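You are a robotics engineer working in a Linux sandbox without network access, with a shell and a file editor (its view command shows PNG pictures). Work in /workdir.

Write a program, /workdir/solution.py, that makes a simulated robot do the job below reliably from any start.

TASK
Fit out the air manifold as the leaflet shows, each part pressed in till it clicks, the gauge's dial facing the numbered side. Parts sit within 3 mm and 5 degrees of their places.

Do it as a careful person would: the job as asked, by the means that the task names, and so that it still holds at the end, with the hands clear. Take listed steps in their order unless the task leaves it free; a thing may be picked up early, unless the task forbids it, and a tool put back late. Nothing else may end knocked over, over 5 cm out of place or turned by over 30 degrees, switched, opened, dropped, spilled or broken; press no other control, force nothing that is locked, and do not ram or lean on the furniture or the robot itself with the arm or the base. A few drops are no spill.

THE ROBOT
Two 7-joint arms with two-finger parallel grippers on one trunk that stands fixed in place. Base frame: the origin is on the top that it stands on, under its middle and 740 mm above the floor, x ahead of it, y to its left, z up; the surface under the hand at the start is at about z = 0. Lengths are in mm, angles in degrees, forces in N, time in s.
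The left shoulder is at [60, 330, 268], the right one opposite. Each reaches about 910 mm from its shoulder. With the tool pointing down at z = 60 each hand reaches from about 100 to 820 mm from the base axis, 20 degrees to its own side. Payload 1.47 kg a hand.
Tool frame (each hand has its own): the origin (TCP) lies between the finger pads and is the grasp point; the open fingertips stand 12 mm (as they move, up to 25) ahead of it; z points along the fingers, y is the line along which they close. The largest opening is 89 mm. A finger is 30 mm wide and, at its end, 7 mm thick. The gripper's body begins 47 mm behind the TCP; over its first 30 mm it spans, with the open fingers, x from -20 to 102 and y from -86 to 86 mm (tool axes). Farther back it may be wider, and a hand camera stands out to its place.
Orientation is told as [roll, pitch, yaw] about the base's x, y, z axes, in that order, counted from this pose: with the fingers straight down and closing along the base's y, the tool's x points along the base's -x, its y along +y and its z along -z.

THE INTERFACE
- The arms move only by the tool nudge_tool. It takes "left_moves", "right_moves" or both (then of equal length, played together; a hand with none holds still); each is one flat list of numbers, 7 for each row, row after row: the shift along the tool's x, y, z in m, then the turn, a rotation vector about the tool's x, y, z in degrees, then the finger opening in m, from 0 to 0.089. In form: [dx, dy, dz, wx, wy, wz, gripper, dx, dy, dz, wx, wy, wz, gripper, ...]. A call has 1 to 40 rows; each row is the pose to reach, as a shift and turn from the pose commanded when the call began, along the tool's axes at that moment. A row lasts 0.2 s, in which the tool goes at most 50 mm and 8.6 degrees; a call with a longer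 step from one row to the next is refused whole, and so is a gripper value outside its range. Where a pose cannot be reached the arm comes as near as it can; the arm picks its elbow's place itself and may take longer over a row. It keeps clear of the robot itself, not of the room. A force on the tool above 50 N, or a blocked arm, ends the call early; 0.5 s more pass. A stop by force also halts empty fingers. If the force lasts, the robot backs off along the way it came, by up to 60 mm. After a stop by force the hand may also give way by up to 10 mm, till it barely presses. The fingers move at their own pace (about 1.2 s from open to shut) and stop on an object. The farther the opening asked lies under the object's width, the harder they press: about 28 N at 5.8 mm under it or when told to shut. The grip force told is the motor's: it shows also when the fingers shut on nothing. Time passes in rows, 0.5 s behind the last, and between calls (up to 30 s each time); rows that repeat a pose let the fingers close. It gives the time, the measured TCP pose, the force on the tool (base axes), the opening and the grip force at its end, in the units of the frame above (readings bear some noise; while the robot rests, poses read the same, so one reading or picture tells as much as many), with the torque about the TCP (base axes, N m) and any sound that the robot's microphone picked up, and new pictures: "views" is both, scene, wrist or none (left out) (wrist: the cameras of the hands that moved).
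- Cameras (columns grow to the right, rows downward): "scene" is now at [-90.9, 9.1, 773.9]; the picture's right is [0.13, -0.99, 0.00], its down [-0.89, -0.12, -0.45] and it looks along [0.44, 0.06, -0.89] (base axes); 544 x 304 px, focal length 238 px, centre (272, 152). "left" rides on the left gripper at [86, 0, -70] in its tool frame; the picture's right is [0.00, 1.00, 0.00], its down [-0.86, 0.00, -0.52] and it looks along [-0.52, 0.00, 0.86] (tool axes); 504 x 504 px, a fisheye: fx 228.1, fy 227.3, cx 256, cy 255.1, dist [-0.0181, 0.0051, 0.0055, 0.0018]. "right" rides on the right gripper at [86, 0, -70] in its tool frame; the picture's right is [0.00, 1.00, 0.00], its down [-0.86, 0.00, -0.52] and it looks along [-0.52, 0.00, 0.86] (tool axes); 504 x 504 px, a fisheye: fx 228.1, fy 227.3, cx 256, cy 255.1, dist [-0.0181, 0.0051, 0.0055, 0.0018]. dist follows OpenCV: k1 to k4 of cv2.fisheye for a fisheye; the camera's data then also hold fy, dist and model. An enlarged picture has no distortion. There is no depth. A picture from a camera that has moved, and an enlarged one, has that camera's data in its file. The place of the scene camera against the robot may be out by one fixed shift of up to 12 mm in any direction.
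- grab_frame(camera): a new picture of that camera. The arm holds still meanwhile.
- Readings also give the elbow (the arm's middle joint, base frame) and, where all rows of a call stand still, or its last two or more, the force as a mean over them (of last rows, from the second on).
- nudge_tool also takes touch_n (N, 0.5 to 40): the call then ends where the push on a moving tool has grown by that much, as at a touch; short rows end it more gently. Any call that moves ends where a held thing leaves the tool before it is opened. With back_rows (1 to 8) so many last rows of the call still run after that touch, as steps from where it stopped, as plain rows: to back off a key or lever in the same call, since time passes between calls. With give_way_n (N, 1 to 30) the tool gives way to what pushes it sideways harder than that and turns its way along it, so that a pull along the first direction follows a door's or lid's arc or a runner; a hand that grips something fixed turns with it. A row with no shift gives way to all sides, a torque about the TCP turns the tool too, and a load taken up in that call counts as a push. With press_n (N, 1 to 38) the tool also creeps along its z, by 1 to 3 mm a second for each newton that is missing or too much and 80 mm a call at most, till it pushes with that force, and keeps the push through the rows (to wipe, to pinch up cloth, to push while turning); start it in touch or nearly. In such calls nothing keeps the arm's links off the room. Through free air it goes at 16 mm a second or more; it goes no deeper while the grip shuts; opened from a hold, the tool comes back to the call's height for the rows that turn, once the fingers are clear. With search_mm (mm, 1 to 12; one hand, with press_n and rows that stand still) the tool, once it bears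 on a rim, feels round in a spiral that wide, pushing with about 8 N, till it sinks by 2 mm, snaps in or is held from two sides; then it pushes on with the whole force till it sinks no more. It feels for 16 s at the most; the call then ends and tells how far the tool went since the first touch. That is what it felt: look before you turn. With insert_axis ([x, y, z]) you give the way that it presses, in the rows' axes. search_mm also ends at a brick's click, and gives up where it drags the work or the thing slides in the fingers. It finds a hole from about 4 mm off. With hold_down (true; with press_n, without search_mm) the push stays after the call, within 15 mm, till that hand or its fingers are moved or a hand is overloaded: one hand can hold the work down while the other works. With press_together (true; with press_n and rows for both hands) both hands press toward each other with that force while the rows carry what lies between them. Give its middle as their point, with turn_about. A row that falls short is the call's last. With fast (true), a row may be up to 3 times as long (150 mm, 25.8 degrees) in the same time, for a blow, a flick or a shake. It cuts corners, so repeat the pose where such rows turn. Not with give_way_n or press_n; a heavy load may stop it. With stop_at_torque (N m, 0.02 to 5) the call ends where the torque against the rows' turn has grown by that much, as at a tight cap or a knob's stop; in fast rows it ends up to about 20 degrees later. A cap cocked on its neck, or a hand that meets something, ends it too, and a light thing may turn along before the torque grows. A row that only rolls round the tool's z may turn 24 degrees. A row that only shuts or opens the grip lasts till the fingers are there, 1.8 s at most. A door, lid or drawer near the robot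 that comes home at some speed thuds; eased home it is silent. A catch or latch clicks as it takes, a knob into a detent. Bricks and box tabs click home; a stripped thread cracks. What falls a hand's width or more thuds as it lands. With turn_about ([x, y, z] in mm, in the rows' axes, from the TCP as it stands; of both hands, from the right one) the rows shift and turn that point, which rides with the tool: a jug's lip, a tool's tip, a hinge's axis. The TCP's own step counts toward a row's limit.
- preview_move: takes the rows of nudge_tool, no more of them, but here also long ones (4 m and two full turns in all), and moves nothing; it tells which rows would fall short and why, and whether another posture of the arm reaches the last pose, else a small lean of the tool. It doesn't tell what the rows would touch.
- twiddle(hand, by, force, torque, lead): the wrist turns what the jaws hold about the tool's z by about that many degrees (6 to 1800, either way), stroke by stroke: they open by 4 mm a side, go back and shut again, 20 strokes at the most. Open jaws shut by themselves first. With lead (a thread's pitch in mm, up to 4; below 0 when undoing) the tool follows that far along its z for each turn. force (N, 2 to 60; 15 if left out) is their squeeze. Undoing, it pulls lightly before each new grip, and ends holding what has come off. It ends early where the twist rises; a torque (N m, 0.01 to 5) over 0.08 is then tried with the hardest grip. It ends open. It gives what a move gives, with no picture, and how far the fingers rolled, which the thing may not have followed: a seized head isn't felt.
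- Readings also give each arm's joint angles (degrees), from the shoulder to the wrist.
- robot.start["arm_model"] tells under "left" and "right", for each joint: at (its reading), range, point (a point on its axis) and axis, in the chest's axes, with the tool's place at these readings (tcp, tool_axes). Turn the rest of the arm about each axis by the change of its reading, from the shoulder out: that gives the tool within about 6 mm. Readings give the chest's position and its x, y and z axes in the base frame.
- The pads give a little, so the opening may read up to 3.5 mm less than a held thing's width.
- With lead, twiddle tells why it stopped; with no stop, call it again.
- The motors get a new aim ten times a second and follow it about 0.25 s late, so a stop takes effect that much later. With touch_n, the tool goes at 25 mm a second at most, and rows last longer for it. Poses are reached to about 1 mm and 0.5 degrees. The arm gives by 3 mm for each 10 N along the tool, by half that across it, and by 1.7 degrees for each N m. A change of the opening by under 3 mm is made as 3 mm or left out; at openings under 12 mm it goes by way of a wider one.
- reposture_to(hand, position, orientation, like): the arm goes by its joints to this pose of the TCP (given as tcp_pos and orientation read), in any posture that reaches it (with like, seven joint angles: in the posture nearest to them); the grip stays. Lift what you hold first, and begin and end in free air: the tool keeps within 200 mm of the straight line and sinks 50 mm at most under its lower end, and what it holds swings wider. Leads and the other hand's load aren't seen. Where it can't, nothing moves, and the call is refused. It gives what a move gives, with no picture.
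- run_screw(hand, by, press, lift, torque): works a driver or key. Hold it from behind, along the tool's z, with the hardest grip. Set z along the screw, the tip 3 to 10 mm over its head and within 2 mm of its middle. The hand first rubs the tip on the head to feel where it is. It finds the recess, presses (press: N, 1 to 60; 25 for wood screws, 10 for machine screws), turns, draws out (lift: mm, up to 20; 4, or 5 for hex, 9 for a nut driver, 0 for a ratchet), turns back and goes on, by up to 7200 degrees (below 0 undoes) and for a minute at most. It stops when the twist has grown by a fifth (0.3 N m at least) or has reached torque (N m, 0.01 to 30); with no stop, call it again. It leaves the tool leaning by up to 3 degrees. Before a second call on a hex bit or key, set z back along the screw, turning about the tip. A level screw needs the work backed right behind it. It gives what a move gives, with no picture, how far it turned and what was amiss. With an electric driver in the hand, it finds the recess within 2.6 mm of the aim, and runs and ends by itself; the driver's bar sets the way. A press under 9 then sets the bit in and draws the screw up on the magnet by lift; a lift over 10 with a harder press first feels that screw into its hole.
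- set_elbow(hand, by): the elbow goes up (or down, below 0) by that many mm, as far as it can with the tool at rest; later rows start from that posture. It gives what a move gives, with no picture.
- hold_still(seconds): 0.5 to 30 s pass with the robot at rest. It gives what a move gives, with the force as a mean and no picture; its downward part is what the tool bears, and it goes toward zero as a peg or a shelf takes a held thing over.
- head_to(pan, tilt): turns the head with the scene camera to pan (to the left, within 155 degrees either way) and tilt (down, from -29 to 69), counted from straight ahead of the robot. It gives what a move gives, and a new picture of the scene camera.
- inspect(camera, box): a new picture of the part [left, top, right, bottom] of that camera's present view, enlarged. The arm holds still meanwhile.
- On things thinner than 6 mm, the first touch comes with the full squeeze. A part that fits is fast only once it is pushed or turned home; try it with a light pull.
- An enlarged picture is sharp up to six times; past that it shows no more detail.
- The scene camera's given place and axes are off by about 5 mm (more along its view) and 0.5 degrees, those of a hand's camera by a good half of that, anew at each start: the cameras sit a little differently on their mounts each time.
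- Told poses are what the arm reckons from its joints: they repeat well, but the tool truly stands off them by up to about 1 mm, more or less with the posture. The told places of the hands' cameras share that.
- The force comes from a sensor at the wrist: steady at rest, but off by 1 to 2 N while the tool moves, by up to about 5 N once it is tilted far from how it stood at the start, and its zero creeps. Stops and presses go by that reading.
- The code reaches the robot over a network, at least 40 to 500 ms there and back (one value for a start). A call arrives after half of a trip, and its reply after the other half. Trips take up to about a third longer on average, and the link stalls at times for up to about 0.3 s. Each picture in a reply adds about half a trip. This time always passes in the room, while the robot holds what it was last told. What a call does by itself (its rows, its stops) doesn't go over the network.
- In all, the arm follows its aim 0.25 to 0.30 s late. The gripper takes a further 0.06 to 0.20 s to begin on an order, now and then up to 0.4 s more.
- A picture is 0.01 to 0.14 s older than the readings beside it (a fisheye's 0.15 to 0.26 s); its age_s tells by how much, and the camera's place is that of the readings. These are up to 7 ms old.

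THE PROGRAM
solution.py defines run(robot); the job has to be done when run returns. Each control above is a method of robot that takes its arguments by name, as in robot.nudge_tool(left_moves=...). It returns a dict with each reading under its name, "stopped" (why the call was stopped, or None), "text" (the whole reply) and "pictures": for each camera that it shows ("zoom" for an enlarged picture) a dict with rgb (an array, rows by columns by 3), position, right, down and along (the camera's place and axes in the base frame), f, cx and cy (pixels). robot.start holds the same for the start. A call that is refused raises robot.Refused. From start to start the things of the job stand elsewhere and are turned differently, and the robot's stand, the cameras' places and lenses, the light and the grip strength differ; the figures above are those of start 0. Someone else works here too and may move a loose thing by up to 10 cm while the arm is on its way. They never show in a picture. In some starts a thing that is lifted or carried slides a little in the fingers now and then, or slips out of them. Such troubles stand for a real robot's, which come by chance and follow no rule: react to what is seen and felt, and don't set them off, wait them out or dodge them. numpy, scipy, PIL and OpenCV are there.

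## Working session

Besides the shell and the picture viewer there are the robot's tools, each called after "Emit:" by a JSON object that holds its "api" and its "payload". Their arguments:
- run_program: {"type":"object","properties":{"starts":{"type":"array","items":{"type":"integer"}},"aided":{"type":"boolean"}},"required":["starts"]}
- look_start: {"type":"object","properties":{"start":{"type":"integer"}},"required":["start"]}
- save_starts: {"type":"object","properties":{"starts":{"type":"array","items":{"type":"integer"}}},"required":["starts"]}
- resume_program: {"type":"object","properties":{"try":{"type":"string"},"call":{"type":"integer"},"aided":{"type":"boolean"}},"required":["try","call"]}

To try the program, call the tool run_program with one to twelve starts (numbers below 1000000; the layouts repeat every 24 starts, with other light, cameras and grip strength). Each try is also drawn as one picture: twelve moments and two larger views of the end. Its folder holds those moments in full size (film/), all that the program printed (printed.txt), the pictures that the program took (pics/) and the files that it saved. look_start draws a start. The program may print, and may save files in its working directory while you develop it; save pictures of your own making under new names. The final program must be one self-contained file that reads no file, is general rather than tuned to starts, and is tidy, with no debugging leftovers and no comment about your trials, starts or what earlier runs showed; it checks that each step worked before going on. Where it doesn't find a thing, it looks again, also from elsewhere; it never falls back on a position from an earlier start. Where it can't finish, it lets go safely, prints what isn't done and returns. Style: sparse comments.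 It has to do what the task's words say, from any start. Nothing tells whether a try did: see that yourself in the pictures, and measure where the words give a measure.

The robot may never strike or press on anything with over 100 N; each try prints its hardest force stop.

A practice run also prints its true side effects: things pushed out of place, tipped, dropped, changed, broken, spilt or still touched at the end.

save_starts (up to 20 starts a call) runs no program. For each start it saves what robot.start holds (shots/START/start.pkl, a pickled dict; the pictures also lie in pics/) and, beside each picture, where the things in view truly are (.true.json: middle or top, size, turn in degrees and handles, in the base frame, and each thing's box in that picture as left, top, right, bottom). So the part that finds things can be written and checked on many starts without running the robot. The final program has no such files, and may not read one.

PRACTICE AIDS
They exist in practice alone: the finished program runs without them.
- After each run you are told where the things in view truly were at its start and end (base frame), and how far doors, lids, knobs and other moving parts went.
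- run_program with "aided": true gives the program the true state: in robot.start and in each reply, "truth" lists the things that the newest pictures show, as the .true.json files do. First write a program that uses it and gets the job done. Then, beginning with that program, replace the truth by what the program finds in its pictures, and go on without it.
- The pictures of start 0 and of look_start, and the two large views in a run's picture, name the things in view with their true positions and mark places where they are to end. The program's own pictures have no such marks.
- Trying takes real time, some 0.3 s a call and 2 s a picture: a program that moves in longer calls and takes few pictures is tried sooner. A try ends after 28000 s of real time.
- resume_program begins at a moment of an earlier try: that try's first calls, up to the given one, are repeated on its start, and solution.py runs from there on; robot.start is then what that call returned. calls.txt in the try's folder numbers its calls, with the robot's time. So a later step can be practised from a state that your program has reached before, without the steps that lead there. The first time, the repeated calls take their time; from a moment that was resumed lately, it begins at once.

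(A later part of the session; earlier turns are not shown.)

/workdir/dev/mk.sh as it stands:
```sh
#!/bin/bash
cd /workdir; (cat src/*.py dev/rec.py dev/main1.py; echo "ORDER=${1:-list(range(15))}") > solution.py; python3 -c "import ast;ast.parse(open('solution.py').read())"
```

```bash
cd /workdir && cat src/d_view.py src/d_wfind.py; cat dev/lib.py dev/lg.sh dev/calls.py dev/ed.py; dev/mk.sh
```

```text
# ---------------------------------------------------------------- pictures

# Hue and its spread, and the least saturation, of each coloured paint against the bare table.
HUES = {BRASS: (70, 12, 0.2), BLUE: (-116, 14, 0.2), ORANGE: (37, 11, 0.35), YELLOW: (80, 7, 0.6),
        BRONZE: (57, 7, 0.5), RED: (9, 10, 0.4)}


def ramp(x, low, high):
    return np.clip((x - low) / (high - low), 0, 1)


def blur(image, sigma):
    return cv2.GaussianBlur(image, (0, 0), sigma)


def sample(image, pixels):
    maps = pixels.astype(np.float32)
    return cv2.remap(image, maps[..., 0], maps[..., 1], cv2.INTER_LINEAR, borderMode=cv2.BORDER_CONSTANT)


class View:
    """An undistorted picture with its camera. `usable` is zero where the robot hides the room."""

    def __init__(self, picture, correction=np.eye(4), tint=None):
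        self.T = correction @ pose(picture["position"], np.column_stack([picture[k] for k in ("right", "down", "along")]))
        self.eye, self.f = self.T[:3, 3], picture["f"]
        self.centre = np.array([picture["cx"], picture["cy"]]) - 0.5
        self.rgb = picture["rgb"]
        self.shade = blur(np.log(self.rgb.astype(np.float32) + 12), 0.7)
        self.chroma = -np.diff(self.shade, axis=2)
        self.usable = np.pad(np.ones(np.subtract(self.rgb.shape[:2], 6), np.float32), 3)
        self.tint = self._commonest_tint() if tint is None else tint
        self._maps = {}

    def _commonest_tint(self):
        chroma = blur(self.chroma, 2)[::4, ::4][self.rgb[::4, ::4, 1] > 60]
        tint = np.median(chroma, 0)
        for width in (0.1, 0.05, 0.03, 0.02, 0.02):
            tint = np.average(chroma, 0, np.exp(-(norm(chroma - tint) / width) ** 2) + 1e-9)
        return tint.astype(np.float32)

    def project(self, points):
        p = (points - self.eye) @ self.T[:3, :3]
        return self.centre + self.f * p[..., :2] / np.maximum(p[..., 2:], 1.0)

    def on_level(self, pixels, height):
        rays = np.concatenate([(pixels - self.centre) / self.f, np.ones_like(pixels[..., :1])], -1) @ self.T[:3, :3].T
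        return self.eye + rays * (height - self.eye[2]) / np.minimum(rays[..., 2:], -1e-3)

    def grain(self, point):
        """The size of a pixel at that point, in mm."""
        return np.dot(point - self.eye, self.T[:3, 2]) / self.f

    def sees(self, points):
        column, row = np.clip(self.project(points).round(), 0, np.subtract(self.usable.shape[::-1], 1)).astype(int).T
        return self.usable[row, column] > 0.5

    def outline(self, points):
        """A mask of the convex hull of the points."""
        hull = cv2.convexHull(np.clip(self.project(points), -3000, 3000).round().astype(np.int32))
        return cv2.fillConvexPoly(np.zeros(self.usable.shape, "u1"), hull, 1) > 0

    def hide(self, spheres):
        ring = heading(np.arange(0, 360, 30))
        for *middle, radius in spheres:
            if np.dot(middle - self.eye, self.T[:3, 2]) > radius and norm(middle - self.eye) > 1.2 * radius:
                facing = axes(middle - self.eye, self.T[:3, 0] + 0.1 * self.T[:3, 1])
                self.usable[self.outline(middle + radius * ring @ facing.T)] = 0

    def maps(self, point, step):
        """Maps shrunk to suit a search in steps of so many mm: the sharp edges, and how well each paint fits."""
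        shrink = max(1, int(round(0.7 * step / self.grain(point))))
        if shrink not in self._maps:
            def reduced(image):
                return cv2.resize(image, None, fx=1 / shrink, fy=1 / shrink, interpolation=cv2.INTER_AREA)

            sharp = self.shade - 0.8 * blur(self.shade, 2.5)
            gx, gy = cv2.Sobel(sharp, -1, 1, 0) / 8, cv2.Sobel(sharp, -1, 0, 1) / 8
            edges = blur(np.dstack([(gx * gx - gy * gy).sum(2), 2 * (gx * gy).sum(2)]), 1.0)
            edges = reduced(blur(edges / (norm(edges)[..., None] + 0.0008), 0.3 * shrink))
            edges *= 1.3 / (norm(edges)[..., None] + 0.3)
            u, v = np.moveaxis(reduced(self.chroma) - self.tint, -1, 0)
            hue, saturation = np.degrees(np.arctan2(v, u)), np.hypot(u, v)
            light = reduced(self.shade[..., 1])
            light = light - np.median(light)
            paints = {paint: np.exp(-((hue - mean) / spread) ** 4) * ramp(saturation, 0.6 * least, least)
                      for paint, (mean, spread, least) in HUES.items()}
            glare = ramp(reduced(self.rgb[..., :2].max(2).astype(np.float32)), 235, 250) * (u < 0.2)
            paints[BRASS] = np.maximum(paints[BRASS] * ramp(saturation, 1.0, 0.7), 0.8 * glare)
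            grey = ramp(saturation, 0.25, 0.12)
            span = int(13 / (shrink * self.grain(point)))
            disc = cv2.getStructuringElement(cv2.MORPH_ELLIPSE, (2 * span + 1, 2 * span + 1))
            streak = cv2.morphologyEx(blur(np.clip(-v, 0, 0.08), 1.0), cv2.MORPH_TOPHAT, disc)
            brighter = ramp(cv2.dilate(light, np.ones((span // 4 * 2 + 1,) * 2)) - blur(light, span + 1), -0.05, 0.12)
            paints[STEEL] = grey * ramp(streak, 0.012, 0.035) * brighter
            paints[BLACK], paints[PAPER] = grey * ramp(light, 0, -0.3), grey * ramp(light, -0.3, 0)
            usable = reduced(self.usable)
            self._maps[shrink] = (shrink, np.dstack([edges * usable[..., None], usable]),
                                  {paint: (fit * usable).astype(np.float32) for paint, fit in paints.items()})
        return self._maps[shrink]

    def sharp_edges(self):
        """The pixels on edges that are too sharp to be shadows."""
        fine = blur(self.shade, 0.8)
        slope = np.sqrt((cv2.Sobel(fine, -1, 1, 0) ** 2 + cv2.Sobel(fine, -1, 0, 1) ** 2).mean(2)) / 8
        crest = slope - blur(slope, 4) > max(0.008, 2.2 * np.median(slope))
        count, labels, stats, _ = cv2.connectedComponentsWithStats((crest & (self.usable > 0)).astype("u1"))
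        return (stats[:, cv2.CC_STAT_AREA] > 12)[labels] & (labels > 0)

    def normals(self, points, along):
        return unit(self.project(points + 0.05 * along) - self.project(points))[:, ::-1] * (1, -1)

    def scores(self, bodies, T, offsets, step, count=90):
        """How well the shape fits at each offset from the pose, for offsets that lie `step` mm apart."""
        shrink, edge_map, paint_maps = self.maps(T[:3, 3] + offsets.mean(0), step)
        edges, along, spots, paints = features(bodies, T, self.eye - offsets.mean(0))
        moved = (offsets @ self.T[:3, :3]).astype(np.float32)

        def read(image, points):
            p = ((points - self.eye) @ self.T[:3, :3]).astype(np.float32)[:, None] + moved
            scale = np.float32(self.f / shrink) / np.maximum(p[..., 2], 1)
            x, y = (p[..., k] * scale + np.float32((self.centre[k] + 0.5) / shrink - 0.5) for k in (0, 1))
            return cv2.remap(image, x, y, cv2.INTER_LINEAR, borderMode=cv2.BORDER_CONSTANT)

        few = np.linspace(0, len(edges) - 1, min(count, len(edges))).astype(int)
        nx, ny = self.normals(edges[few] + offsets.mean(0), along[few]).T.astype(np.float32)
        found = read(edge_map, edges[few])
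        seen = np.maximum(found[..., 2].mean(0), 0.6)
        edge = ((nx * nx - ny * ny) @ found[..., 0] + (2 * nx * ny) @ found[..., 1]) / len(few) / seen
        around = heading(np.arange(0, 360, 20)) @ self.T[:3, :3].T
        beyond = edges[(edges @ around.T).argmax(0)] + 5 * around
        colour = 1.0
        for paint in set(paints):
            points = spots[paints == paint]
            fit = read(paint_maps[paint], points[::len(points) // 20 + 1]).mean(0) / seen
            if paint not in (BLACK, PAPER):
                fit = fit * (1 - read(paint_maps[paint], beyond).mean(0))
            colour = colour * (0.05 + 0.95 * np.minimum(fit, 1)) ** (len(points) / len(spots))
        return (0.7 * edge + 0.3) * colour

    def nearest_edges(self, points, along, reach):
        """Looks across each expected edge for a step in the picture: its pixel, the way across, and a weight."""
        pixels, across = self.project(points), self.normals(points, along)
        offsets = np.linspace(-1, 1, 41) * (2 * reach + 2)
        lines = pixels[:, None] + across[:, None] * offsets[:, None]
        forward, aside = 0.7 * across[:, None], across[:, None, ::-1] * (1, -1)
        step = norm(np.mean([sample(self.shade, lines + s * aside + forward)
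                             - sample(self.shade, lines + s * aside - forward) for s in (-1.5, 0, 1.5)], 0))
        before, here, after = step[:, :-2], step[:, 1:-1], step[:, 2:]
        merit = ((here > before) & (here >= after)) * here ** 2 / (here ** 2 + 0.003)
        merit = merit * np.exp(-0.5 * (offsets[1:-1] / reach) ** 2)
        best = (np.arange(len(points)), merit.argmax(1))
        between = 0.5 * (before - after)[best] / np.minimum(before + after - 2 * here, -1e-6)[best]
        found = offsets[1:-1][best[1]] + np.clip(between, -1, 1) * (offsets[1] - offsets[0])
        return pixels + across * found[:, None], across, merit[best]


def nudged(T, change, centre):
    """Shifts a pose by change[:3] and turns it by change[3:] about the centre."""
    R = turn(change[3:])
    return pose(centre + change[:3] + R @ (T[:3, 3] - centre), R @ T[:3, :3])


def refine(views, bodies, T, freedom, reach=1.2, centre=EZ * 15):
    """Pulls a shape's edges onto the pictures' edges. `freedom` has a row for each way that it may move:
    a shift and turn that would be no surprise. Returns the pose and the share of its edges that were found."""
    start, centre, amounts = T, apply(T, centre), np.zeros(len(freedom))
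    for window in np.geomspace(reach, 0.15, 8):
        matches = []
        for view in views:
            edges, along, _, _ = features(bodies, T, view.eye)
            seen = view.sees(edges)
            if seen.sum() > max(8, 0.15 * len(seen)):
                width = max(window / view.grain(centre), 0.8)
                pixels, across, merit = view.nearest_edges(edges[seen], along[seen], width)
                matches.append((view, apply(inverse(T), edges[seen]), pixels, across * (merit / width)[:, None], merit))
        if not matches:
            return T, 0.0

        def misses(a):
            P = nudged(start, a @ freedom, centre)
            return np.concatenate([((v.project(apply(P, p)) - u) * n).sum(1) for v, p, u, n, _ in matches])

        base = misses(amounts)
        J = np.column_stack([(misses(amounts + 0.01 * e) - base) / 0.01 for e in np.eye(len(amounts))])
        amounts = amounts - np.linalg.solve(J.T @ J + np.eye(len(amounts)), J.T @ base + amounts)
        T = nudged(start, amounts @ freedom, centre)
    return T, float(np.concatenate([m[-1] for m in matches]).mean())


def grid(half_x, half_y, step):
    x, y = (np.arange(-(h // step), h // step + 1) * step for h in (half_x, half_y))
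    return np.stack(np.meshgrid(x, y, [0.0]), -1).reshape(-1, 3)


def search(view, bodies, poses, offsets, step, count=1):
    """The best few placings of a shape, as (score, pose), that lie apart from each other."""
    scores = np.array([np.concatenate([view.scores(bodies, T, some, step) for some in
                                       np.array_split(offsets, len(offsets) // 20000 + 1)]) for T in poses])
    best = []
    for _ in range(count):
        i, k = np.unravel_index(scores.argmax(), scores.shape)
        best.append((float(scores[i, k]), shifted(poses[i], offsets[k])))
        alike = [np.trace(T[:3, :3].T @ poses[i][:3, :3]) > 2.9 for T in poses]
        scores[np.ix_(alike, norm(offsets - offsets[k]) < 1.6 * step)] = -1
    return best


# ---------------------------------------------------------------- finding things

BOARD = 16.0  # the height of the kit boards


def headings(kind, rest, step):
    """The rest pose turned all ways that look different."""
    alike = abs(rest[2, 2]) > 0.99 and kind is not GAUGE
    return [pose(R=turn(EZ * yaw)) @ rest for yaw in ([0] if alike else np.arange(0, 360, step))]


def promising(view, paint, area, step, tile=50):
    """Tiles of the places on the table that show both the paint and sharp edges."""
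    shrink, edges, paints = view.maps(area.mean(0), step)
    pixels = (view.project(area + 10 * EZ)[:, None] + 0.5) / shrink - 0.5
    spread = max(4, 6 / (shrink * view.grain(area.mean(0))))
    colour, busy = (np.concatenate([sample(image, some)[:, 0] for some in np.array_split(pixels, 8) if len(some)])
                    for image in (blur(paints[paint], spread), blur(norm(edges[..., :2]), spread)))
    area = area[(colour > (0.45 if paint == STEEL else 0.12)) & (busy > 0.2)]
    tiles = np.round(area[:, :2] / tile) @ (1, 1000)
    return [area[tiles == t] for t in np.unique(tiles) if (tiles == t).sum() * step ** 2 > 30]


def fit(views, kind, poses, freedom):
    """Refines each pose and returns the best as a part."""
    fits = [refine(views, kind.bodies, T, np.diag(freedom), centre=kind.middle) for T in poses]
    return Part(kind, *max(fits, key=lambda f: f[1]))


def spot(view, kind, area, step, thorough=False):
    """Whatever looks like this kind of part within an area of the table; `thorough` tries all ways it may lie."""
    parts = []
    for tile in promising(view, kind.paint, area, step):
        for rest in kind.rests + kind.upsets * thorough:
            mark = kind.skin[np.abs(kind.skin[:, 2] - (12 if kind is GAUGE else 0.7 * kind.length)) < 5].mean(0)
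            poses = [shifted(T, -apply(T, mark) * (1, 1, 0)) for T in headings(kind, rest, 6 * step)]
            high = apply(rest, mark)[2]
            levels = [0.0] + [BOARD] * bool(thorough and high < 20)
            offsets = np.vstack([view.on_level(view.project(tile + 10 * EZ), high + z) - high * EZ for z in levels])
            found = [(score, T) for score, T in search(view, kind.bodies, poses, offsets, step, 6) if score > 0.2]
            while found:
                score, first = found[0]
                middle = apply(first, kind.middle)
                same = [norm(apply(T, kind.middle) - middle) < 12 for _, T in found]
                tries = [T for (_, T), s in zip(found, same) if s][:3]
                if kind is HOSE_TAIL:
                    tries += [nudged(T, np.r_[0, 0, 0, 0, 0, 180], middle) for T in tries]
                part = fit([view], kind, tries, (3, 3, 1, 3, 3, 6))
                part.coarse, part.fine = score, part.score  #DEV
                part.score *= np.sqrt(score)
                parts.append(part)
                found = [f for f, s in zip(found, same) if not s]
    kept, taken = [], np.zeros(view.usable.shape, np.float32)
    for part in sorted(parts, key=lambda p: -p.score):
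        skin = apply(part.T, kind.skin)
        if sample(taken, view.project(skin)[None]).mean() < 0.3:
            kept.append(part)
            taken[view.outline(skin)] = 1
    return kept


def distinct(parts):
    """Of the parts that were seen at the same place, only the best fitting."""
    kept = []
    for part in sorted(parts, key=lambda p: -p.score):
        if all(min(box.distance(part.middle()) for box in k.kind.boxes(k.T)) > 2 for k in kept):
            kept.append(part)
    return kept


def straightened(part):
    """The pose of a part, set exactly upright if it stands nearly so."""
    axis = part.T[:3, 2] * np.sign(part.T[2, 2])
    if angle(axis, EZ) > 4:
        return part.T
    top = apply(part.T, EZ * part.kind.length * (part.T[2, 2] > 0) * 0.8)
    return nudged(part.T, np.r_[0, 0, 0, turn_vector(swing(axis, EZ))], top)


def flat(T):
    return pose(T[:3, 3] * (1, 1, 0), turn(EZ * yaw_of(T[:3, 0])))


def block_places(view):
    """Rough poses of the block in a distant view, the likeliest first."""
    area = grid(240, 640, 5) + (330, 0, 0)
    found = []
    for tile in promising(view, RED, area, 5, 200):
        offsets = view.on_level(view.project(tile + 10 * EZ), BLOCK_TOP) - BLOCK_TOP * EZ
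        found += search(view, BLOCK, [pose(R=turn(EZ * yaw)) for yaw in range(0, 180, 4)], offsets, 5)
    return sorted(found, key=lambda f: -f[0])


def fit_block(view, near, half, bodies=BLOCK):
    """The block's pose and score in a close view, searched around a rough pose."""
    poses = [near @ pose(R=turn(EZ * yaw)) for yaw in np.arange(-(half // 5), half // 5 + 1) * 1.5]
    T = search(view, bodies, poses, grid(half, half, 2), 2)[0][1]
    fits = [refine([view], bodies, T @ pose(R=turn(EZ * flip)), np.diag([3, 3, 4, 0.5, 0.5, 2]), 3, EZ * BLOCK_TOP)
            for flip in (0, 180)]
    return max(fits, key=lambda f: f[1])


def calibrate(sightings):
    """How each camera truly sits on its gripper, and where the block is, from (hand, tool pose, view, block pose)."""
    marks = np.array([(x, y, BLOCK_TOP) for x in (-80, 0, 80) for y in (-15, 15)], float)
    names = sorted({name for name, *_ in sightings})
    first = flat(sightings[0][3])

    def unpack(x):
        corrections = {name: nudged(np.eye(4), c, CAMERA[:3, 3]) for name, c in zip(names, x[3:].reshape(-1, 6))}
        return corrections, nudged(first, np.r_[x[:2], 0, 0, 0, x[2]], first[:3, 3])

    def misses(x):
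        corrections, block = unpack(x)
        apart = [(view.project(apply(tool @ inverse(corrections[name]) @ inverse(tool) @ block, marks))
                  - view.project(apply(seen, marks))).ravel() * view.grain(block[:3, 3]) / 0.3
                 for name, tool, view, seen in sightings]
        return np.concatenate(apart + [(x[3:].reshape(-1, 6) / (3, 3, 3, 0.4, 0.4, 0.4)).ravel()])

    result = least_squares(misses, np.zeros(3 + 6 * len(names)), loss="soft_l1", f_scale=3)
    return *unpack(result.x), 0.3 * np.sqrt(np.mean(result.fun ** 2))


def stereo(a, b, size=560, f=230.0):
    """The points in space that two views, a short way apart, agree on."""
    along = unit(b.eye - a.eye)
    facing = axes(a.T[:3, 2] - along * (a.T[:3, 2] @ along), along)
    rays = np.dstack([*(np.mgrid[:size, :size][::-1] - size / 2) / f, np.ones((size, size))]) @ facing.T
    images, usable = [], []
    for view in (a, b):
        pixels = view.project(view.eye + 100 * rays)
        grey = sample(view.shade.mean(2), pixels)
        images.append(np.clip((blur(grey, 0.8) - blur(grey, 4)) * 400, -128, 127))
        usable.append(cv2.erode(sample(view.usable, pixels), np.ones((15, 15))) > 0.9)
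    matcher = cv2.StereoSGBM_create(20, 64, 7, 200, 800, 1, 0, 25, 30, 1)
    shift = matcher.compute(*(np.pad(image + 128, ((0, 0), (84, 0))).astype("u1") for image in images))[:, 84:] / 16
    columns = np.clip(np.arange(size) - shift, 0, size - 1).round().astype(int)
    own, twin = images[0], np.take_along_axis(images[1], columns, 1)
    good = (shift > 20) & usable[0] & np.take_along_axis(usable[1], columns, 1)
    good &= blur(np.abs(cv2.Sobel(own, -1, 1, 0)), 1.5) > 64
    good &= blur(own * twin, 3) > 0.85 * np.sqrt(blur(own * own, 3) * blur(twin * twin, 3))
    return a.eye + rays[good] * (f * norm(b.eye - a.eye) / shift[good])[:, None]


def standing_cards(points):
    """A box for each broad, tall thing among the points, reaching down to the table and back behind its face."""
    points = points[(points[:, 2] > 55) & (points[:, 0] > 380) & (np.abs(points[:, :2]) < 1200).all(1)]
    cells = tuple((points[:, :2] // 10 + 120).astype(int).T)
    count = np.zeros((241, 241), np.float32)
    np.add.at(count, cells, 1)
    labels = cv2.connectedComponents(cv2.dilate((count > 5).astype("u1"), np.ones((3, 3))))[1]
    boxes = []
    for label in range(1, labels.max() + 1):
        own = face = points[labels[cells] == label]
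        if (count[labels == label] > 5).sum() < 30:
            continue
        for _ in range(5):
            middle, normal = face.mean(0), np.linalg.eigh(np.cov(face.T))[1][:, 0]
            off = np.abs((own - middle) @ normal)
            face = own[off < max(3 * np.median(off), 5)]
        normal = normal * np.sign(normal[2] - normal[0])
        T = pose(middle, axes(normal, np.cross(EZ, normal)))
        left, right = np.percentile(apply(inverse(T), face)[:, 0], (0.2, 99.8))
        foot = -middle[2] / max(T[2, 1], 0.3)
        boxes.append(slab(T @ pose(((left + right) / 2, foot + 140, 0)), (right - left) / 2 + 4, 165, -150, 3))
    return boxes
import sys; sys.path.insert(0,'/workdir/dev')
from load import *
src(globals())
def overlay(v,bodies,T,crop=None,zoom=1,im=None):
    f=features(bodies,T,v.eye); im=v.rgb if im is None else im
    c=v.project(f.edges.mean(0)); o=np.zeros(2)
    if crop:
        o=np.round(c-crop); im=cv2.getRectSubPix(v.rgb,(2*crop,2*crop),tuple(o+crop-0.5))
    im=cv2.resize(im,None,fx=zoom,fy=zoom,interpolation=cv2.INTER_CUBIC)
    for u,s in zip(v.project(f.edges),v.sees(f.edges)):
        cv2.circle(im,tuple(np.round(((u-o+0.5)*zoom-0.5)*8).astype(int)),8,(0,255,0) if s else (255,0,255),-1,cv2.LINE_AA,3)
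    return im
def log(*a): print(*a)
KN={k.name:k for k in KINDS}
class Fake:
    class Refused(Exception): pass
    def __init__(s,rec,i=0): s.rec=rec; s.i=i; s.start=dec(rec[0][2])
    def __getattr__(s,n):
        def f(**k):
            s.i+=1
            if s.i>=len(s.rec) or s.rec[s.i][0]!=n: raise StopIteration(f'{s.i} wanted {n}')
            r=s.rec[s.i][2]
            if isinstance(r,str): raise s.Refused(r)
            return dec(r)
        return f
_jobs={}
def restore(rec,i):
    """The job as it stood before inspect call i."""
    if id(rec) not in _jobs: _jobs[id(rec)]=Job(Fake(rec))
    job=_jobs[id(rec)]; job.robot.i=i-1; s=rec[i][3]; r=job.room
    P=lambda p: p and Part(KN[p[0]],p[1],p[2])
    r.block,r.middle=s['block'],s['middle']; r.fitted=[(KN[k],n) for k,n in s['fitted']]; r.loose=[P(p) for p in s['loose']]
    r.cards=[Box(*c) for c in s['cards']]; r.clutter=cv2.imdecode(s['clutter'],-1)>0
    for h in job.hands:
        h.__dict__.update(s['hands'][h.name]); h.load=P(h.load)
    hand=job.hands[HANDS.index(rec[i][1]['camera'])]
    return job,hand,View(dec(rec[i][2])['pictures']['zoom'],hand.T@hand.correction@inverse(hand.T),hand.tint)
#!/bin/bash
# usage: lg.sh run [width]
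sed -e 's/array(//g; s/np.float64(//g; s/np.float32(//g; s/  */ /g; s/\[ /[/g; s/)//g; s/\. / /g; s/\.\]/]/g' /workdir/runs/$1/log.txt | cut -c1-${2:-220}
exec(open('/workdir/dev/lib.py').read())
rec=load('runs/'+sys.argv[1]); np.set_printoptions(precision=1)
for i in range(int(sys.argv[2]),min(len(rec),int(sys.argv[3])+1)):
    n,k,r,_=rec[i]
    if isinstance(r,str): print(i,n,'REFUSED',r[:100]); continue
    h=k.get('hand') or ('left' if 'left_moves' in k else 'right' if 'right_moves' in k else None)
    if not h or h+'_tcp_pos' not in r: print(i,n); continue
    rows=np.array(k.get(h+'_moves',[0]*7)).reshape(-1,7)
    extra=[l[:130] for l in r['text'].split('\n') if not l.startswith(('left','right','time','chest','head '))]
    print(i,n[:5],h[0],len(rows),rows[-1]*[1000,1000,1000,1,1,1,1000],*[f'{a}={b}' for a,b in k.items() if a.endswith('_n')],'->',np.array(r[h+'_tcp_pos']),np.array(r[h+'_orientation']),np.array(r[h+'_force']),r[h+'_grip_width'],*extra)
import re
def sub(f,a,b,n=1):
    s=open('/workdir/src/'+f).read()
    assert s.count(a)>=1,(f,a[:60])
    assert n!=1 or s.count(a)==1,(f,'many',a[:60])
    open('/workdir/src/'+f,'w').write(s.replace(a,b))
def between(f,a,b,new):
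    s=open('/workdir/src/'+f).read(); i=s.index(a); j=s.index(b,i+1) if b else len(s)
    open('/workdir/src/'+f,'w').write(s[:i]+new+s[j:])
```

Emit:
{"api": "run_program", "payload": {"starts": [0,8]}}

```text
start 0: the program ran to its end; ended at 1497 s after 742 calls; force stops 0; side effects: manifold blank is still touched; picture: runs/020_start0/film.png
truly, at the start (base frame, mm): red manifold block middle [325.0, 78.0, 19.0], turned -90.0 degrees; large brass cartridge middle [62.0, 116.0, 12.0], turned 179.0 degrees; blue release collet middle [103.0, -56.0, 9.0], turned -129.0 degrees; large brass cartridge middle [435.0, 51.0, 12.0], turned 80.0 degrees; blue release collet middle [249.0, -248.0, 9.0], turned 31.0 degrees; small brass cartridge middle [186.0, 288.0, 12.0], turned 177.0 degrees; orange release collet middle [120.0, 207.0, 9.0], turned -18.0 degrees; large brass cartridge middle [538.0, 312.0, 12.0], turned -25.0 degrees; blue release collet middle [393.0, -37.0, 9.0], turned 138.0 degrees; small brass cartridge middle [430.0, 101.0, 12.0], turned -32.0 degrees; orange release collet middle [167.0, 86.0, 9.0], turned 77.0 degrees; push-in hose tail middle [259.0, -49.0, 9.0], turned -134.0 degrees; push-in hose tail middle [443.0, -18.0, 9.0], turned -12.0 degrees; yellow blanking stopper middle [409.0, -147.0, 10.0], turned -91.0 degrees; sintered bronze silencer middle [230.0, 360.0, 8.0], turned -82.0 degrees; black pressure gauge middle [382.0, -221.0, 10.0], turned -51.0 degrees
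truly, at the end (base frame, mm): red manifold block middle [325.0, 78.0, 19.0], turned -90.0 degrees; large brass cartridge middle [325.0, 35.0, 36.0], turned -121.0 degrees; large brass cartridge middle [324.0, 155.0, 36.0], turned 51.0 degrees; blue release collet middle [325.0, 115.0, 47.0], turned 122.0 degrees; small brass cartridge middle [325.0, 75.0, 36.0], turned 83.0 degrees; orange release collet middle [325.0, -5.0, 47.0], turned -92.0 degrees; large brass cartridge middle [325.0, 115.0, 36.0], turned 5.0 degrees; blue release collet middle [325.0, 35.0, 47.0], turned 170.0 degrees; small brass cartridge middle [325.0, -5.0, 36.0], turned -92.0 degrees; orange release collet middle [325.0, 75.0, 47.0], turned -149.0 degrees; push-in hose tail middle [186.0, 148.0, 9.0], turned 5.0 degrees; push-in hose tail middle [324.0, 155.0, 58.0], turned 167.0 degrees; yellow blanking stopper middle [323.0, 122.0, 87.0], turned -19.0 degrees; sintered bronze silencer middle [230.0, 360.0, 8.0], turned -82.0 degrees; black pressure gauge middle [382.0, -221.0, 10.0], turned -51.0 degrees; black kit board middle [225.0, 75.0, 8.0], turned -90.0 degrees

start 8: the program ran to its end; ended at 842 s after 394 calls; force stops 0; side effects: linkblock fork5 tipped; linkblock fork5 was pushed out of place; linkblock fork5 is still touched; picture: runs/020_start8/film.png
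truly, at the start (base frame, mm): red manifold block middle [316.0, 81.0, 19.0], turned -91.0 degrees; large brass cartridge middle [162.0, 8.0, 12.0], turned -18.0 degrees; blue release collet middle [124.0, -69.0, 9.0], turned 161.0 degrees; large brass cartridge middle [86.0, 162.0, 12.0], turned -127.0 degrees; blue release collet middle [152.0, 184.0, 9.0], turned 108.0 degrees; small brass cartridge middle [436.0, 286.0, 12.0], turned 16.0 degrees; orange release collet middle [117.0, 73.0, 9.0], turned 107.0 degrees; large brass cartridge middle [414.0, 27.0, 12.0], turned -153.0 degrees; blue release collet middle [425.0, -48.0, 9.0], turned 115.0 degrees; small brass cartridge middle [155.0, 124.0, 12.0], turned -168.0 degrees; orange release collet middle [435.0, -151.0, 9.0], turned -79.0 degrees; push-in hose tail middle [143.0, -240.0, 9.0], turned 156.0 degrees; push-in hose tail middle [266.0, -218.0, 9.0], turned 79.0 degrees; yellow blanking stopper middle [411.0, 141.0, 10.0], turned -121.0 degrees; sintered bronze silencer middle [148.0, 252.0, 8.0], turned 18.0 degrees; black pressure gauge middle [166.0, -102.0, 10.0], turned 161.0 degrees
truly, at the end (base frame, mm): red manifold block middle [315.0, 80.0, 19.0], turned -90.0 degrees; large brass cartridge middle [315.0, 157.0, 36.0], turned 71.0 degrees; blue release collet middle [124.0, -69.0, 9.0], turned 161.0 degrees; large brass cartridge middle [315.0, 117.0, 36.0], turned 127.0 degrees; blue release collet middle [152.0, 184.0, 9.0], turned 108.0 degrees; small brass cartridge middle [470.0, 350.0, 12.0], turned 17.0 degrees; orange release collet middle [117.0, 73.0, 9.0], turned 107.0 degrees; large brass cartridge middle [314.0, 37.0, 36.0], turned -23.0 degrees; blue release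 collet middle [425.0, -48.0, 9.0], turned 115.0 degrees; small brass cartridge middle [314.0, 77.0, 36.0], turned 117.0 degrees; orange release collet middle [435.0, -151.0, 9.0], turned -79.0 degrees; push-in hose tail middle [143.0, -240.0, 9.0], turned 156.0 degrees; push-in hose tail middle [266.0, -218.0, 9.0], turned 79.0 degrees; yellow blanking stopper middle [411.0, 141.0, 10.0], turned -121.0 degrees; sintered bronze silencer middle [148.0, 252.0, 8.0], turned 18.0 degrees; black pressure gauge middle [166.0, -102.0, 10.0], turned 161.0 degrees
```

```bash
cd /workdir && dev/lg.sh 020_start0 170 | grep -v '^calib' | tail -n +3 | grep -v eased
```

```text
prepared 182 166.6 64
== large cartridge 1 182 166.6 64
examine large cartridge [('large', [437.1, 51.2, 10.8], 0.94, 0.79, 0]
grasp right head 0.0 38.1 -3.7
second [437 51.1 10.5] [-0.1 -0.1 -0.3] 0.75 0.2
 down 0.12646461947044188 [-0.4 -0.2 0.1] [-0.2 -0.2 -0.2]
 take large cartridge 28.1 28.1 [0 0 0.1]
port 1 [0.6 -0.1 -0.3] 0.1 0.81
in hand large cartridge [-0.3 -1.3 2.7] [-0 -0.4 -0 ] 0.81 [58 46 59 27 23 58 18 58 22]
 insert (0, 0 depth 11.8 of 11.5 [-0.3 0.1] [0.2 0.2] [0 0.1 -0.7]
 top [-0.1 -0.1 1.9] [-0.2 -0.4 0.3] False
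 press 34 [327 155.5 71.8] [-2.2 -4.1 30.2] True
HOME large cartridge 1 True 0.7 [-1.5 -1.8]
== large cartridge 2 241 222.1 92
examine large cartridge [('large', [538.5, 312.1, 10 ], 0.97, 0.75, 0]
grasp left head 9.1 38.1 10.0
second [538.5 312.2 11.2] [0 0 1.2] 0.7 0.1
 down -0.15537822221505265 [-0.2 0.1 -0.2] [0 -0.1 -0.1]
 take large cartridge 28.1 28.1 [0 -0.1 0.1]
port 2 [-1.3 0 0.4] -0.03 0.91
in hand large cartridge [0.2 -1.1 -1 ] [0.2 -0 0 ] 0.81 [59 58 59 59 58 60 57 24 33]
 insert (0, 0 depth 11.8 of 11.5 [-0.5 0.1] [0.4 -0 ] [0.3 -0.1 -0.5]
 top [0.1 -0.8 1.7] [0.1 0 0.2] False
 press 34 [325.5 114 71.5] [-3.1 3.3 32.7] True
HOME large cartridge 2 True 0.4 [-4.6 2.4]
== small cartridge 3 310 282.6 124
examine small cartridge [('small', [187.2, 288 , 10.3], 0.78, 0.7, 1]
grasp right head 3.3 33.6 2.0
second [187.2 288.2 10.2] [0.1 0.2 -0.1] 0.7 0.2
 down -0.070438458750429 [0.1 0.1 -0.1] [-0.2 0.1 -0.6]
 take small cartridge 23.6 23.5 [-0.2 0 -0.4]
port 3 [1.2 -0 -0.2] 0.01 0.77
in hand small cartridge [-0.8 -1.2 2.5] [0 -0.5 -0 ] 0.8 [58 58 31 30 20 16 27 20 23]
 insert (0, 0 depth 11.6 of 11.5 [-0.8 -0.2] [0.6 0.1] [-0.3 0 -0.7]
 top [0.2 0.2 2 ] [-0.4 -0.2 1 ] False
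 press 34 [326.8 75.2 71.6] [-0.9 -3.1 30.3] True
HOME small cartridge 3 True 0.5 [-2.5 -2.9]
== large cartridge 4 381 350.1 157
examine large cartridge [('large', [63.2, 115.8, 9.6], 0.78, 0.7, 0]
grasp right head 0.0 38.1 -1.8
second [63.1 116 10.3] [-0.2 0.3 0.6] 0.7 0.2
 down -0.2345929718797546 [0.4 0.1 -0.2] [0 0 -0.2]
 take large cartridge 28.1 28.1 [-0.1 0.2 0.1]
port 4 [-0.3 -0.2 -0.2] -0.01 0.82
in hand large cartridge [-0.4 0.4 -0.8] [0 0.2 -0 ] 0.8 [57 52 58 59 57 49 58 39 31]
 insert (0, 0 depth 11.5 of 11.5 [0.3 -0 ] [-0.2 0.2] [-0.4 0 -0.8]
 top [-0.1 0.2 1.7] [-0.5 -0.2 1.1] False
 press 34 [326 35.3 71.5] [-2.4 -2.1 29.3] True
HOME large cartridge 4 True 0.4 [-2.8 -3.8]
== small cartridge 5 452 417.5 190
examine small cartridge [('small', [430.9, 100.8, 10.8], 0.96, 0.76, 1]
grasp right head 2.0 33.6 -0.9
second [430.7 100.6 12 ] [-0.2 -0.3 1.1] 0.67 0.5
 down 0.41094463629862815 [0 0.1 0.4] [-0.3 -0.1 -0.4]
 take small cartridge 23.6 23.5 [-0.3 0.2 -0.4]
port 5 [0.1 -0 -0.2] 0.0 0.84
in hand small cartridge [0.4 0.7 0.9] [0.1 0 -0 ] 0.82 [57 61 62 60 18 18 18 16 22]
 insert (0, 0 depth 11.3 of 11.5 [-0.3 -0.8] [-0.1 0.2] [-0.5 0 -1 ]
 top [1.1 0.4 1.7] [-0.4 -0.2 0.7] False
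 press 34 [327.3 -4.3 71.6] [-2.6 -1.1 30.7] True
HOME small cartridge 5 True 0.5 [-2 -3]
== blue collet 1 513 470.5 217
examine blue collet [('blue ', [103.9, -56.4, 9.9], 0.86, 0.87, 1]
grasp left head 16.2 33.5 18.4
second [103.6 -57.3 9.9] [-0.3 -0.9 -0 ] 0.87 0.5
 down -0.13939614371017453 [-0.2 0.2 -0.1] [-0.2 0 0.3]
 take blue collet 23.5 23.5 [-0.3 0.2 0.4]
port 1 [-1 0.4 0.1] -0.03 0.74
in hand blue collet [0.3 -0.5 0.3] [0.1 -0.1 0 ] 0.84 [62 20 23 63 10 13 16 8 18]
 insert (0, 0 depth -0.1 of 6.5 [0.2 -0.4] [0 -0.7] [-0.5 -0.2 1 ]
 press 13 [324.9 149.5 79.4] [1.8 -3.3 2.5] False
 insert (1.2, 0 depth -0.1 of 6.5 [0.5 -0.1] [0.3 0 ] [-0.8 0.1 0.2]
 press 13 [324 150.9 74.9] [0.4 -1.2 4.3] False
 top [-1.1 0.3 1.9] [-0.4 0.3 1 ] False
 press 34 [324.3 155.3 79.6] [-1.4 4.6 31.9] True
HOME blue collet 1 True 0.5 [-5.6 3.6]
== blue collet 2 588 543.3 255
examine blue collet [('blue ', [249.8, -248.4, 11.2], 0.88, 0.86, 3]
grasp left head 2.0 33.5 -0.8
second [249.9 -248.7 11.3] [0.2 -0.1 0.2] 0.56 1.6
TROUBLE the blue collet has moved
examine blue collet [('blue ', [249.6, -248.4, 11.2], 0.87, 0.87, 3]
grasp left head 2.0 33.5 -1.7
second [249.3 -248.1 7.9] [0 0.3 -3.3] 0.6 1.5
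 down -0.3090458676479772 [0.1 0.3 -0.3] [-0.2 -0.2 0.3]
 take blue collet 23.5 23.5 [-0.2 -0.1 0.3]
port 2 [-0.5 0 0.1] 0.23 0.77
in hand blue collet [1 -0.4 -1.6] [-0.1 -0.3 0 ] 0.8 [25 59 59 59 16 13 16 11 12]
 insert (0, 0 depth 0.7 of 6.5 [-0.1 0.2] [0.2 -0.4] [-0.4 -0.3 0.6]
 press 13 [324.8 111.7 72.6] [-3.2 0.6 13 ] False
 top [-0.6 -0.8 1.9] [-0.1 0 1.5] False
 press 34 [324.8 114.5 79.8] [-2.6 2.8 31.6] True
HOME blue collet 2 True 0.7 [-5.3 2.3]
== orange collet 3 662 616.4 291
examine orange collet [('orang', [167.4, 86.4, 9 ], 0.81, 0.85, 1]
grasp left head 3.8 29.14 2.0
second [167.4 86.6 7.7] [0.1 0.2 -1.3] 0.66 1.8
 down -0.0025432785887946215 [0.7 -0.2 -0 ] [-0.2 0.1 -0.1]
 take orange collet 19.14 19.2 [-0.1 -0.1 0.1]
port 3 [0.2 -0 0.5] 0.07 0.76
in hand orange collet [-8 -1.1 7.9] [0.1 0.1 0 ] 0.52 [28 23 27 21 17 15 14 18 17]
 insert (0, 0 depth 7.1 of 6.5 [0.3 0.4] [-0.6 -0 ] [0 0 0]
 top [-0 0.2 9.6] [-0.3 0.2 1.2] False
 press 34 [325.4 75.5 88.4] [-3.2 1.9 29.8] False
 press 38 [321.2 80.7 88.3] [-1.6 1.8 34.9] False
 press 38 [317.5 85.3 88 ] [-3 3.4 34.5] False
HOME orange collet 3 False 8.9 [-14.3 16.6]
TROUBLE the orange collet has not clicked into port 3
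 top [-0.2 -0 9.7] [0 -0.2 0.3] False
 press 34 [325.1 72.6 87.5] [-3.2 2 30.5] False
 press 38 [321.2 75.6 79.6] [-4.2 4.3 33.5] True
HOME orange collet 3 True 0.5 [-8 4.5]
== blue collet 4 759 697.4 331
examine blue collet [('blue ', [393.5, -36.9, 10.8], 0.86, 0.82, 0]
grasp left head 3.8 33.5 0.0
second [393.4 -36.9 8.5] [-0.1 -0 -2.3] 0.69 0.7
 down 0.16735185716487194 [-0.1 -0.2 0.2] [-0.1 -0.3 0.1]
 take blue collet 23.5 23.5 [0 -0.4 0.2]
port 4 [0 -0.1 0.3] -0.04 0.8
in hand blue collet [1.1 -0.9 -0.9] [0.1 -0.3 -0 ] 0.83 [61 21 61 61 16 14 16 14 17]
 insert (0, 0 depth 5.8 of 6.5 [0 -0.2] [0.6 -0.6] [-0.2 -3 0.6]
 top [0.1 0.1 1.8] [-0.1 -0.2 0.7] False
 press 34 [325.3 35.2 79.8] [-1.6 0.7 28.8] True
HOME blue collet 4 True 0.7 [-2.8 3.4]
== orange collet 5 815 750.3 358
examine orange collet [('orang', [120.7, 207.4, 8.3], 0.87, 0.89, 0]
grasp right head 5.8 29.14 0.2
second [120.6 207.2 8.2] [-0 -0.2 -0.1] 0.78 0.9
 down 0.1746036917728149 [-0.2 0.5 0.2] [-0.3 0.1 -0.3]
 take orange collet 19.14 19.2 [-0.5 0.2 -0.4]
port 5 [0.9 0.2 -0.1] 0.08 0.76
in hand orange collet [1.2 0.8 0.3] [-0 -0.1 -0 ] 0.84 [64 64 62 29 30 17 28 29 28]
 insert (0, 0 depth 2.1 of 6.5 [0.3 -0.2] [0.3 0.4] [-0.2 -0.1 -0.6]
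 press 13 [325.7 -9.1 73.4] [-0.4 0.7 10.1] False
 top [0.9 -0.1 1.8] [-0.5 -0.4 0.8] False
 press 34 [326.9 -4.8 79.6] [-2.7 -2.7 29.7] True
HOME orange collet 5 True 0.5 [-2.4 -3.8]
== hose tail 1 882 815.0 391
examine hose tail [('hose ', [261.2, -48.7, 8.3], 0.61, 0.53, 95]
grasp right move 18.8 17.8 15.4
second [260.9 -49.2 8.2] [-0.3 -0.5 -0.1] 0.6 95.8
 down 0.4031694572668262 [0.3 0.3 0.4] [-0.6 0.3 -0.1]
 take hose tail 12.8 12.5 [-0.5 0.2 -0.4]
in hand hose tail [0.9 -0.1 -0.1] [-0 -0.1 0.3] 0.63 [20 26 25 42 12 11 15 13 11]
examine hose tail [('hose ', [163.1, -11.1, 8.4], 0.55, 0.56, 96]
grasp right stem 8.0 24.0 5.6
second [163.4 -11 8.4] [0.4 0.1 0.1] 0.56 95.8
 down 0.12028537839357759 [0.2 0.2 0.1] [-0.4 0.5 -0.3]
 take hose tail 14 14.4 [-0.4 0.2 -0.5]
in hand hose tail [-0.1 0.8 0.2] [-0 0.6 0.2] 0.61 [39 39 35 39 25 39 31 38 24]
posture off 420 [-3.2 -9.9 9.4 14.1 6.4 -2 -14.4] [57.5 4.4 -2.5 123.6 -3.1 46.2 -8.4]
STOP 420 reposture_to stopped (right hand: the held thing left the tool; the commanded pose is now the measured one
TROUBLE the hose tail slipped out of the right hand
survey [('silen', 229.0, 361.0, 0.6, ('gauge', 384.0, -223.0, 0.59, ('stopp', 410.0, -148.0, 0.48, ('gauge', 390.0, 465.0, 0.42, ('small', 222.0, 477.0, 0.42, ('gauge', 4
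examine hose tail [('hose ', [443.9, -17.3, 9.5], 0.53, 0.55, 96]
examine hose tail [('hose ', [443.9, -17.3, 9.5], 0.54, 0.55, 96]
grasp left stem 8.0 24.0 5.1
second [444 -17.2 8.2] [0.1 0.1 -1.3] 0.46 96.1
 down -0.21720804297278987 [0.6 0.1 -0.2] [-0.2 -0.3 0.3]
 take hose tail 14 14.4 [-0.4 -0.3 0.3]
in hand hose tail [1 -0.4 -1.7] [0 0 -0.5] 0.53 [28 32 19 28 27 32 19 13 21]
meet [268.9 111.6 166.3] [0.1 -0.1 -1 ] [-0.4 0.9 0 ] (2.5142148913992575, np.int64(158
taker hose tail [11.4 1.5 3.9] [-0 0.2 0.5] 0.39 [15 10 7 12 7 8 10 8 14]
 in -0.20776175741847852 [-0.5 0 0.3] [0.2 0.4 -0.5]
 take hose tail 12.5 12.5 [0 0 1.2]
port 1 [-0.1 0 -0 ] -0.02 0.71
in hand hose tail [2.8 0.7 10.6] [-0.1 0 -0 ] 0.64 [40 36 35 18 34 33 34 33 30]
 insert (0, 0 depth 19.9 of 20.5 [0 0] [-0.2 0.4] [-0.6 2.9 -0.2]
 top [0.1 -0.2 2.1] [-0.1 0 0.4] False
 press 34 [325.7 155.4 107.8] [-2.1 -2.5 28.6] True
HOME hose tail 1 True 0.7 [-0.9 -2.4]
== stopper 2 1078 1018.0 488
examine stopper [('stopp', [410.8, -147.3, 8.4], 0.66, 0.7, 84]
grasp right stem 8.0 19.0 4.4
second [410.6 -147.5 8.7] [-0.2 -0.2 0.3] 0.63 85.4
 down -0.5050625581178239 [-0.3 0.1 -0.5] [0 0 -0.3]
 take stopper 14 13.9 [-0.2 -0.2 -0.1]
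in hand stopper [-0.4 1 0.4] [-0 1.4 -0.2] 0.69 [43 38 42 32 33 45 44 38 42]
meet [363.3 67.7 161.9] [-0.2 0.3 -0.9] [-0 -0.9 -0.4] (8.303697028392861, np.int64(333
taker stopper [-7.4 -1.2 -6.1] [0 0.4 0.7] 0.64 [36 38 34 22 16 17 15 25 33]
 in 0.18103620989224842 [0.7 0.1 0.1] [-0.5 -0.4 -0.1]
 take stopper 16.8 19.7 [-3.2 -0.5 0.7]
TROUBLE the stopper is not between the fingers
in hand stopper [7.2 1 5.3] [-0.1 -0.3 -0.5] 0.7 [42 43 35 27 40 44 30 30 32]
examine stopper [('stopp', [402.4, 1.6, 8.1], 0.69, 0.73, 85]
grasp right stem 6.5 24.0 3.1
second [402.7 1.4 9.1] [0.2 -0.2 1 ] 0.66 85.7
 down 0.20515340311241764 [0.5 0.3 0.2] [-0.6 -0.2 -0.4]
 take stopper 14 14.4 [-0.4 0 0 ]
in hand stopper [0.1 0.5 0.5] [-0 0.4 0.1] 0.66 [43 34 31 45 27 35 35 31 23]
meet [363.8 67.8 162.9] [-0.2 0.3 -0.9] [-0 -0.9 -0.4] (7.01230579046411, np.int64(333
taker stopper [-3.1 -1 -4 ] [-0 0.2 0.1] 0.56 [32 31 33 29 20 20 14 17 12]
 in 0.28840617597630297 [-0.1 0.3 0.1] [-0.6 -0.2 -0.3]
 take stopper 16.8 16.3 [-0.7 -0.3 -0.2]
port 2 [-0.8 0.8 0.8] -0.05 0.66
in hand stopper [-2.9 0.5 1.3] [-0 0.1 -0 ] 0.59 [33 29 37 24 30 34 25 36 21]
 insert (0, 0 depth 4.3 of 20.5 [-0.4 0.1] [0.4 0 ] [-0.1 -0.2 0.5]
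 press 13 [325.1 119 105.9] [-0.3 0.1 11.1] False
 insert (1.2, 0 depth 4.4 of 20.5 [0.6 0.1] [-0 0.4] [-0.6 -0.1 0.9]
 press 13 [325.1 120 105.9] [-0.6 0.2 13.2] False
 insert (-1.2, 0 depth 4.5 of 20.5 [-0.2 -0.2] [0.2 0.6] [0 0 1.2]
 press 13 [325.1 118 105.8] [-2.1 0.1 14.3] False
 insert (0, 1.2 depth 4.4 of 20.5 [0.1 1.1] [0.6 -0.1] [-0.5 -0.3 1.2]
 press 13 [326.6 118.9 106 ] [-0.4 0 11.1] False
 insert (0, -1.2 depth 4.5 of 20.5 [-0.1 0.1] [0.6 -0.2] [-0.2 -0.2 0.9]
 press 13 [324.6 117.9 105.9] [-0.3 -0.2 13.3] False
 insert (2.6, 0 depth 4.4 of 20.5 [-0.6 -0.3] [-0 0.2] [-0.4 0 0.7]
 press 13 [325 121.1 106 ] [-0.8 0.3 13.3] False
 insert (-2.6, 0 depth 4.6 of 20.5 [0.1 0.1] [0.4 0.4] [-0.3 -0.2 0.6]
 press 13 [324.8 116.4 105.7] [-0.3 -0.2 13 ] False
TROUBLE the stopper does not go into port 2
in hand stopper [2.4 -0.4 -0.7] [-0.2 0.1 0 ] 0.61 [37 30 39 27 30 29 23 27 31]
examine stopper [('stopp', [165.6, -29.3, 23.5], 0.52, 0.68, 1]
grasp left head 0.0 26.8 -3.7
second [165.4 -29 20.1] [-0.3 0.1 -3.4] 0.6 0.7
 down 0.16441549087210452 [0 -0.1 0.2] [-0.3 -0.2 -0.1]
 take stopper 16.8 16.3 [-0.3 -0.3 -0.1]
port 2 [-0 0.2 0.9] 0.03 0.66
in hand stopper [-3.9 0.1 2.7] [-0.3 0.1 0 ] 0.62 [38 36 40 36 38 28 38 34 29]
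 insert (0, 0 depth 3.2 of 20.5 [0.3 -0.1] [0.6 -0.3] [-0.4 -0.4 0.6]
 press 13 [325.6 118 108 ] [-0.8 -0.6 11 ] False
 insert (1.2, 0 depth 3.5 of 20.5 [0.5 0.2] [0.5 -0.2] [-0.3 -0.4 0.7]
 press 13 [325.6 119.7 107.7] [-0.7 -1.2 11.1] False
 insert (-1.2, 0 depth 4.4 of 20.5 [0.5 0.3] [0.8 -1 ] [-0.4 -0.1 0.7]
 press 13 [325.8 116.2 106.8] [-1 -0.7 12.8] False
 insert (0, 1.2 depth 4.3 of 20.5 [-0.2 -0.1] [0.6 -0.5] [-0.6 -0.2 0.9]
 press 13 [327.1 118.8 107 ] [-0.6 -1.1 10.9] False
 insert (0, -1.2 depth 4.6 of 20.5 [0.2 0.2] [0.3 -0.3] [-0.4 -0.4 0.7]
 press 13 [324.6 118.8 106.8] [0.1 -0.8 11.2] False
 insert (2.6, 0 depth 4.2 of 20.5 [0.2 -0.3] [0.6 -0 ] [-0.2 -0.3 0.8]
 press 13 [325.8 122.1 106.9] [-0.5 -0.6 13.4] False
 insert (-2.6, 0 depth 5.1 of 20.5 [-0.1 -0.7] [-0.3 -0.9] [-0.4 0 0.8]
 press 13 [325.3 116.3 105.9] [-2 -0.9 13.8] False
TROUBLE the stopper does not go into port 2
in hand stopper [2 0.2 -1.7] [-0.2 16.3 0 ] 0.64 [27 28 25 32 30 24 37 30 25]
examine stopper [('stopp', [153.9, 4 , 24 ], 0.88, 0.76, 3]
grasp left head 0.0 26.8 -3.6
second [153.1 4.5 19.3] [-0.1 0.2 -4.7] 0.57 1.2
 down -0.02651609731003715 [0.4 0.8 -0 ] [-0.2 -0.6 0 ]
 take stopper 16.8 16.3 [0 -0.6 -0.2]
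port 2 [0.4 0.1 0.9] -0.0 0.65
in hand stopper [-5.8 -0 3.2] [0.6 -2.8 0 ] 0.59 [27 33 32 32 32 33 23 32 22]
 insert (0, 0 depth 5.0 of 20.5 [0.2 -0.5] [0.3 -0.3] [-0.3 0 0.6]
 press 13 [325.7 119.6 107 ] [-0.4 -0.6 11.2] False
 insert (1.2, 0 depth 5.3 of 20.5 [-0.7 0 ] [-0 0.9] [-0.1 -0.3 0.7]
 press 13 [325.4 121.8 106.8] [-1 0.1 13.7] False
 insert (-1.2, 0 depth 5.6 of 20.5 [-0 0.7] [-0.6 0.1] [-0.5 -0.3 1 ]
 press 13 [325.2 118 106.2] [-2.3 0.1 14.2] False
 insert (0, 1.2 depth 5.8 of 20.5 [-0.1 -0.1] [-0.3 -0.1] [-0.5 -0.4 1 ]
 press 13 [326.1 120.5 106.4] [-1.6 -0.7 12.3] False
 insert (0, -1.2 depth 5.8 of 20.5 [0.3 0.4] [-0.1 0.4] [-0.2 -0.5 -0.5]
 press 13 [323.8 120.8 106.4] [0.1 -0.1 13.7] False
 insert (2.6, 0 depth 6.0 of 20.5 [-0.8 0 ] [-0.3 0 ] [-0.1 -0.5 0.6]
 press 13 [324.9 122.9 106.5] [-0.3 0 13.6] False
 insert (-2.6, 0 depth 6.2 of 20.5 [-0.3 -0.7] [-0.5 -0.5] [-0.4 -0.3 0.6]
 press 13 [324.8 116.9 105.8] [-0.9 -1.8 12.8] False
TROUBLE the stopper does not go into port 2
Traceback (most recent call last:
 File "solution.py", line 1887, in run
 log('==',kind.name,n,round(time.time(-t,rec.last['time'],rec.n; job.fit(kind,n
 ~~~~~~~^^^^^^^^
 File "solution.py", line 1833, in fit
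 raise trouble or Trouble(f"no hold on the {kind.name} would do"
 File "solution.py", line 1829, in fit
 self.advance(kind, number
 ~~~~~~~~~~~~^^^^^^^^^^^^^^
 File "solution.py", line 1812, in advance
 self.insert(hand, number
 ~~~~~~~~~~~^^^^^^^^^^^^^^
 File "solution.py", line 1767, in insert
 raise Trouble(f"the {kind.name} does not go into port {number}"
<run_path>.Trouble: the stopper does not go into port 2

end 1563 1496.5 742
```

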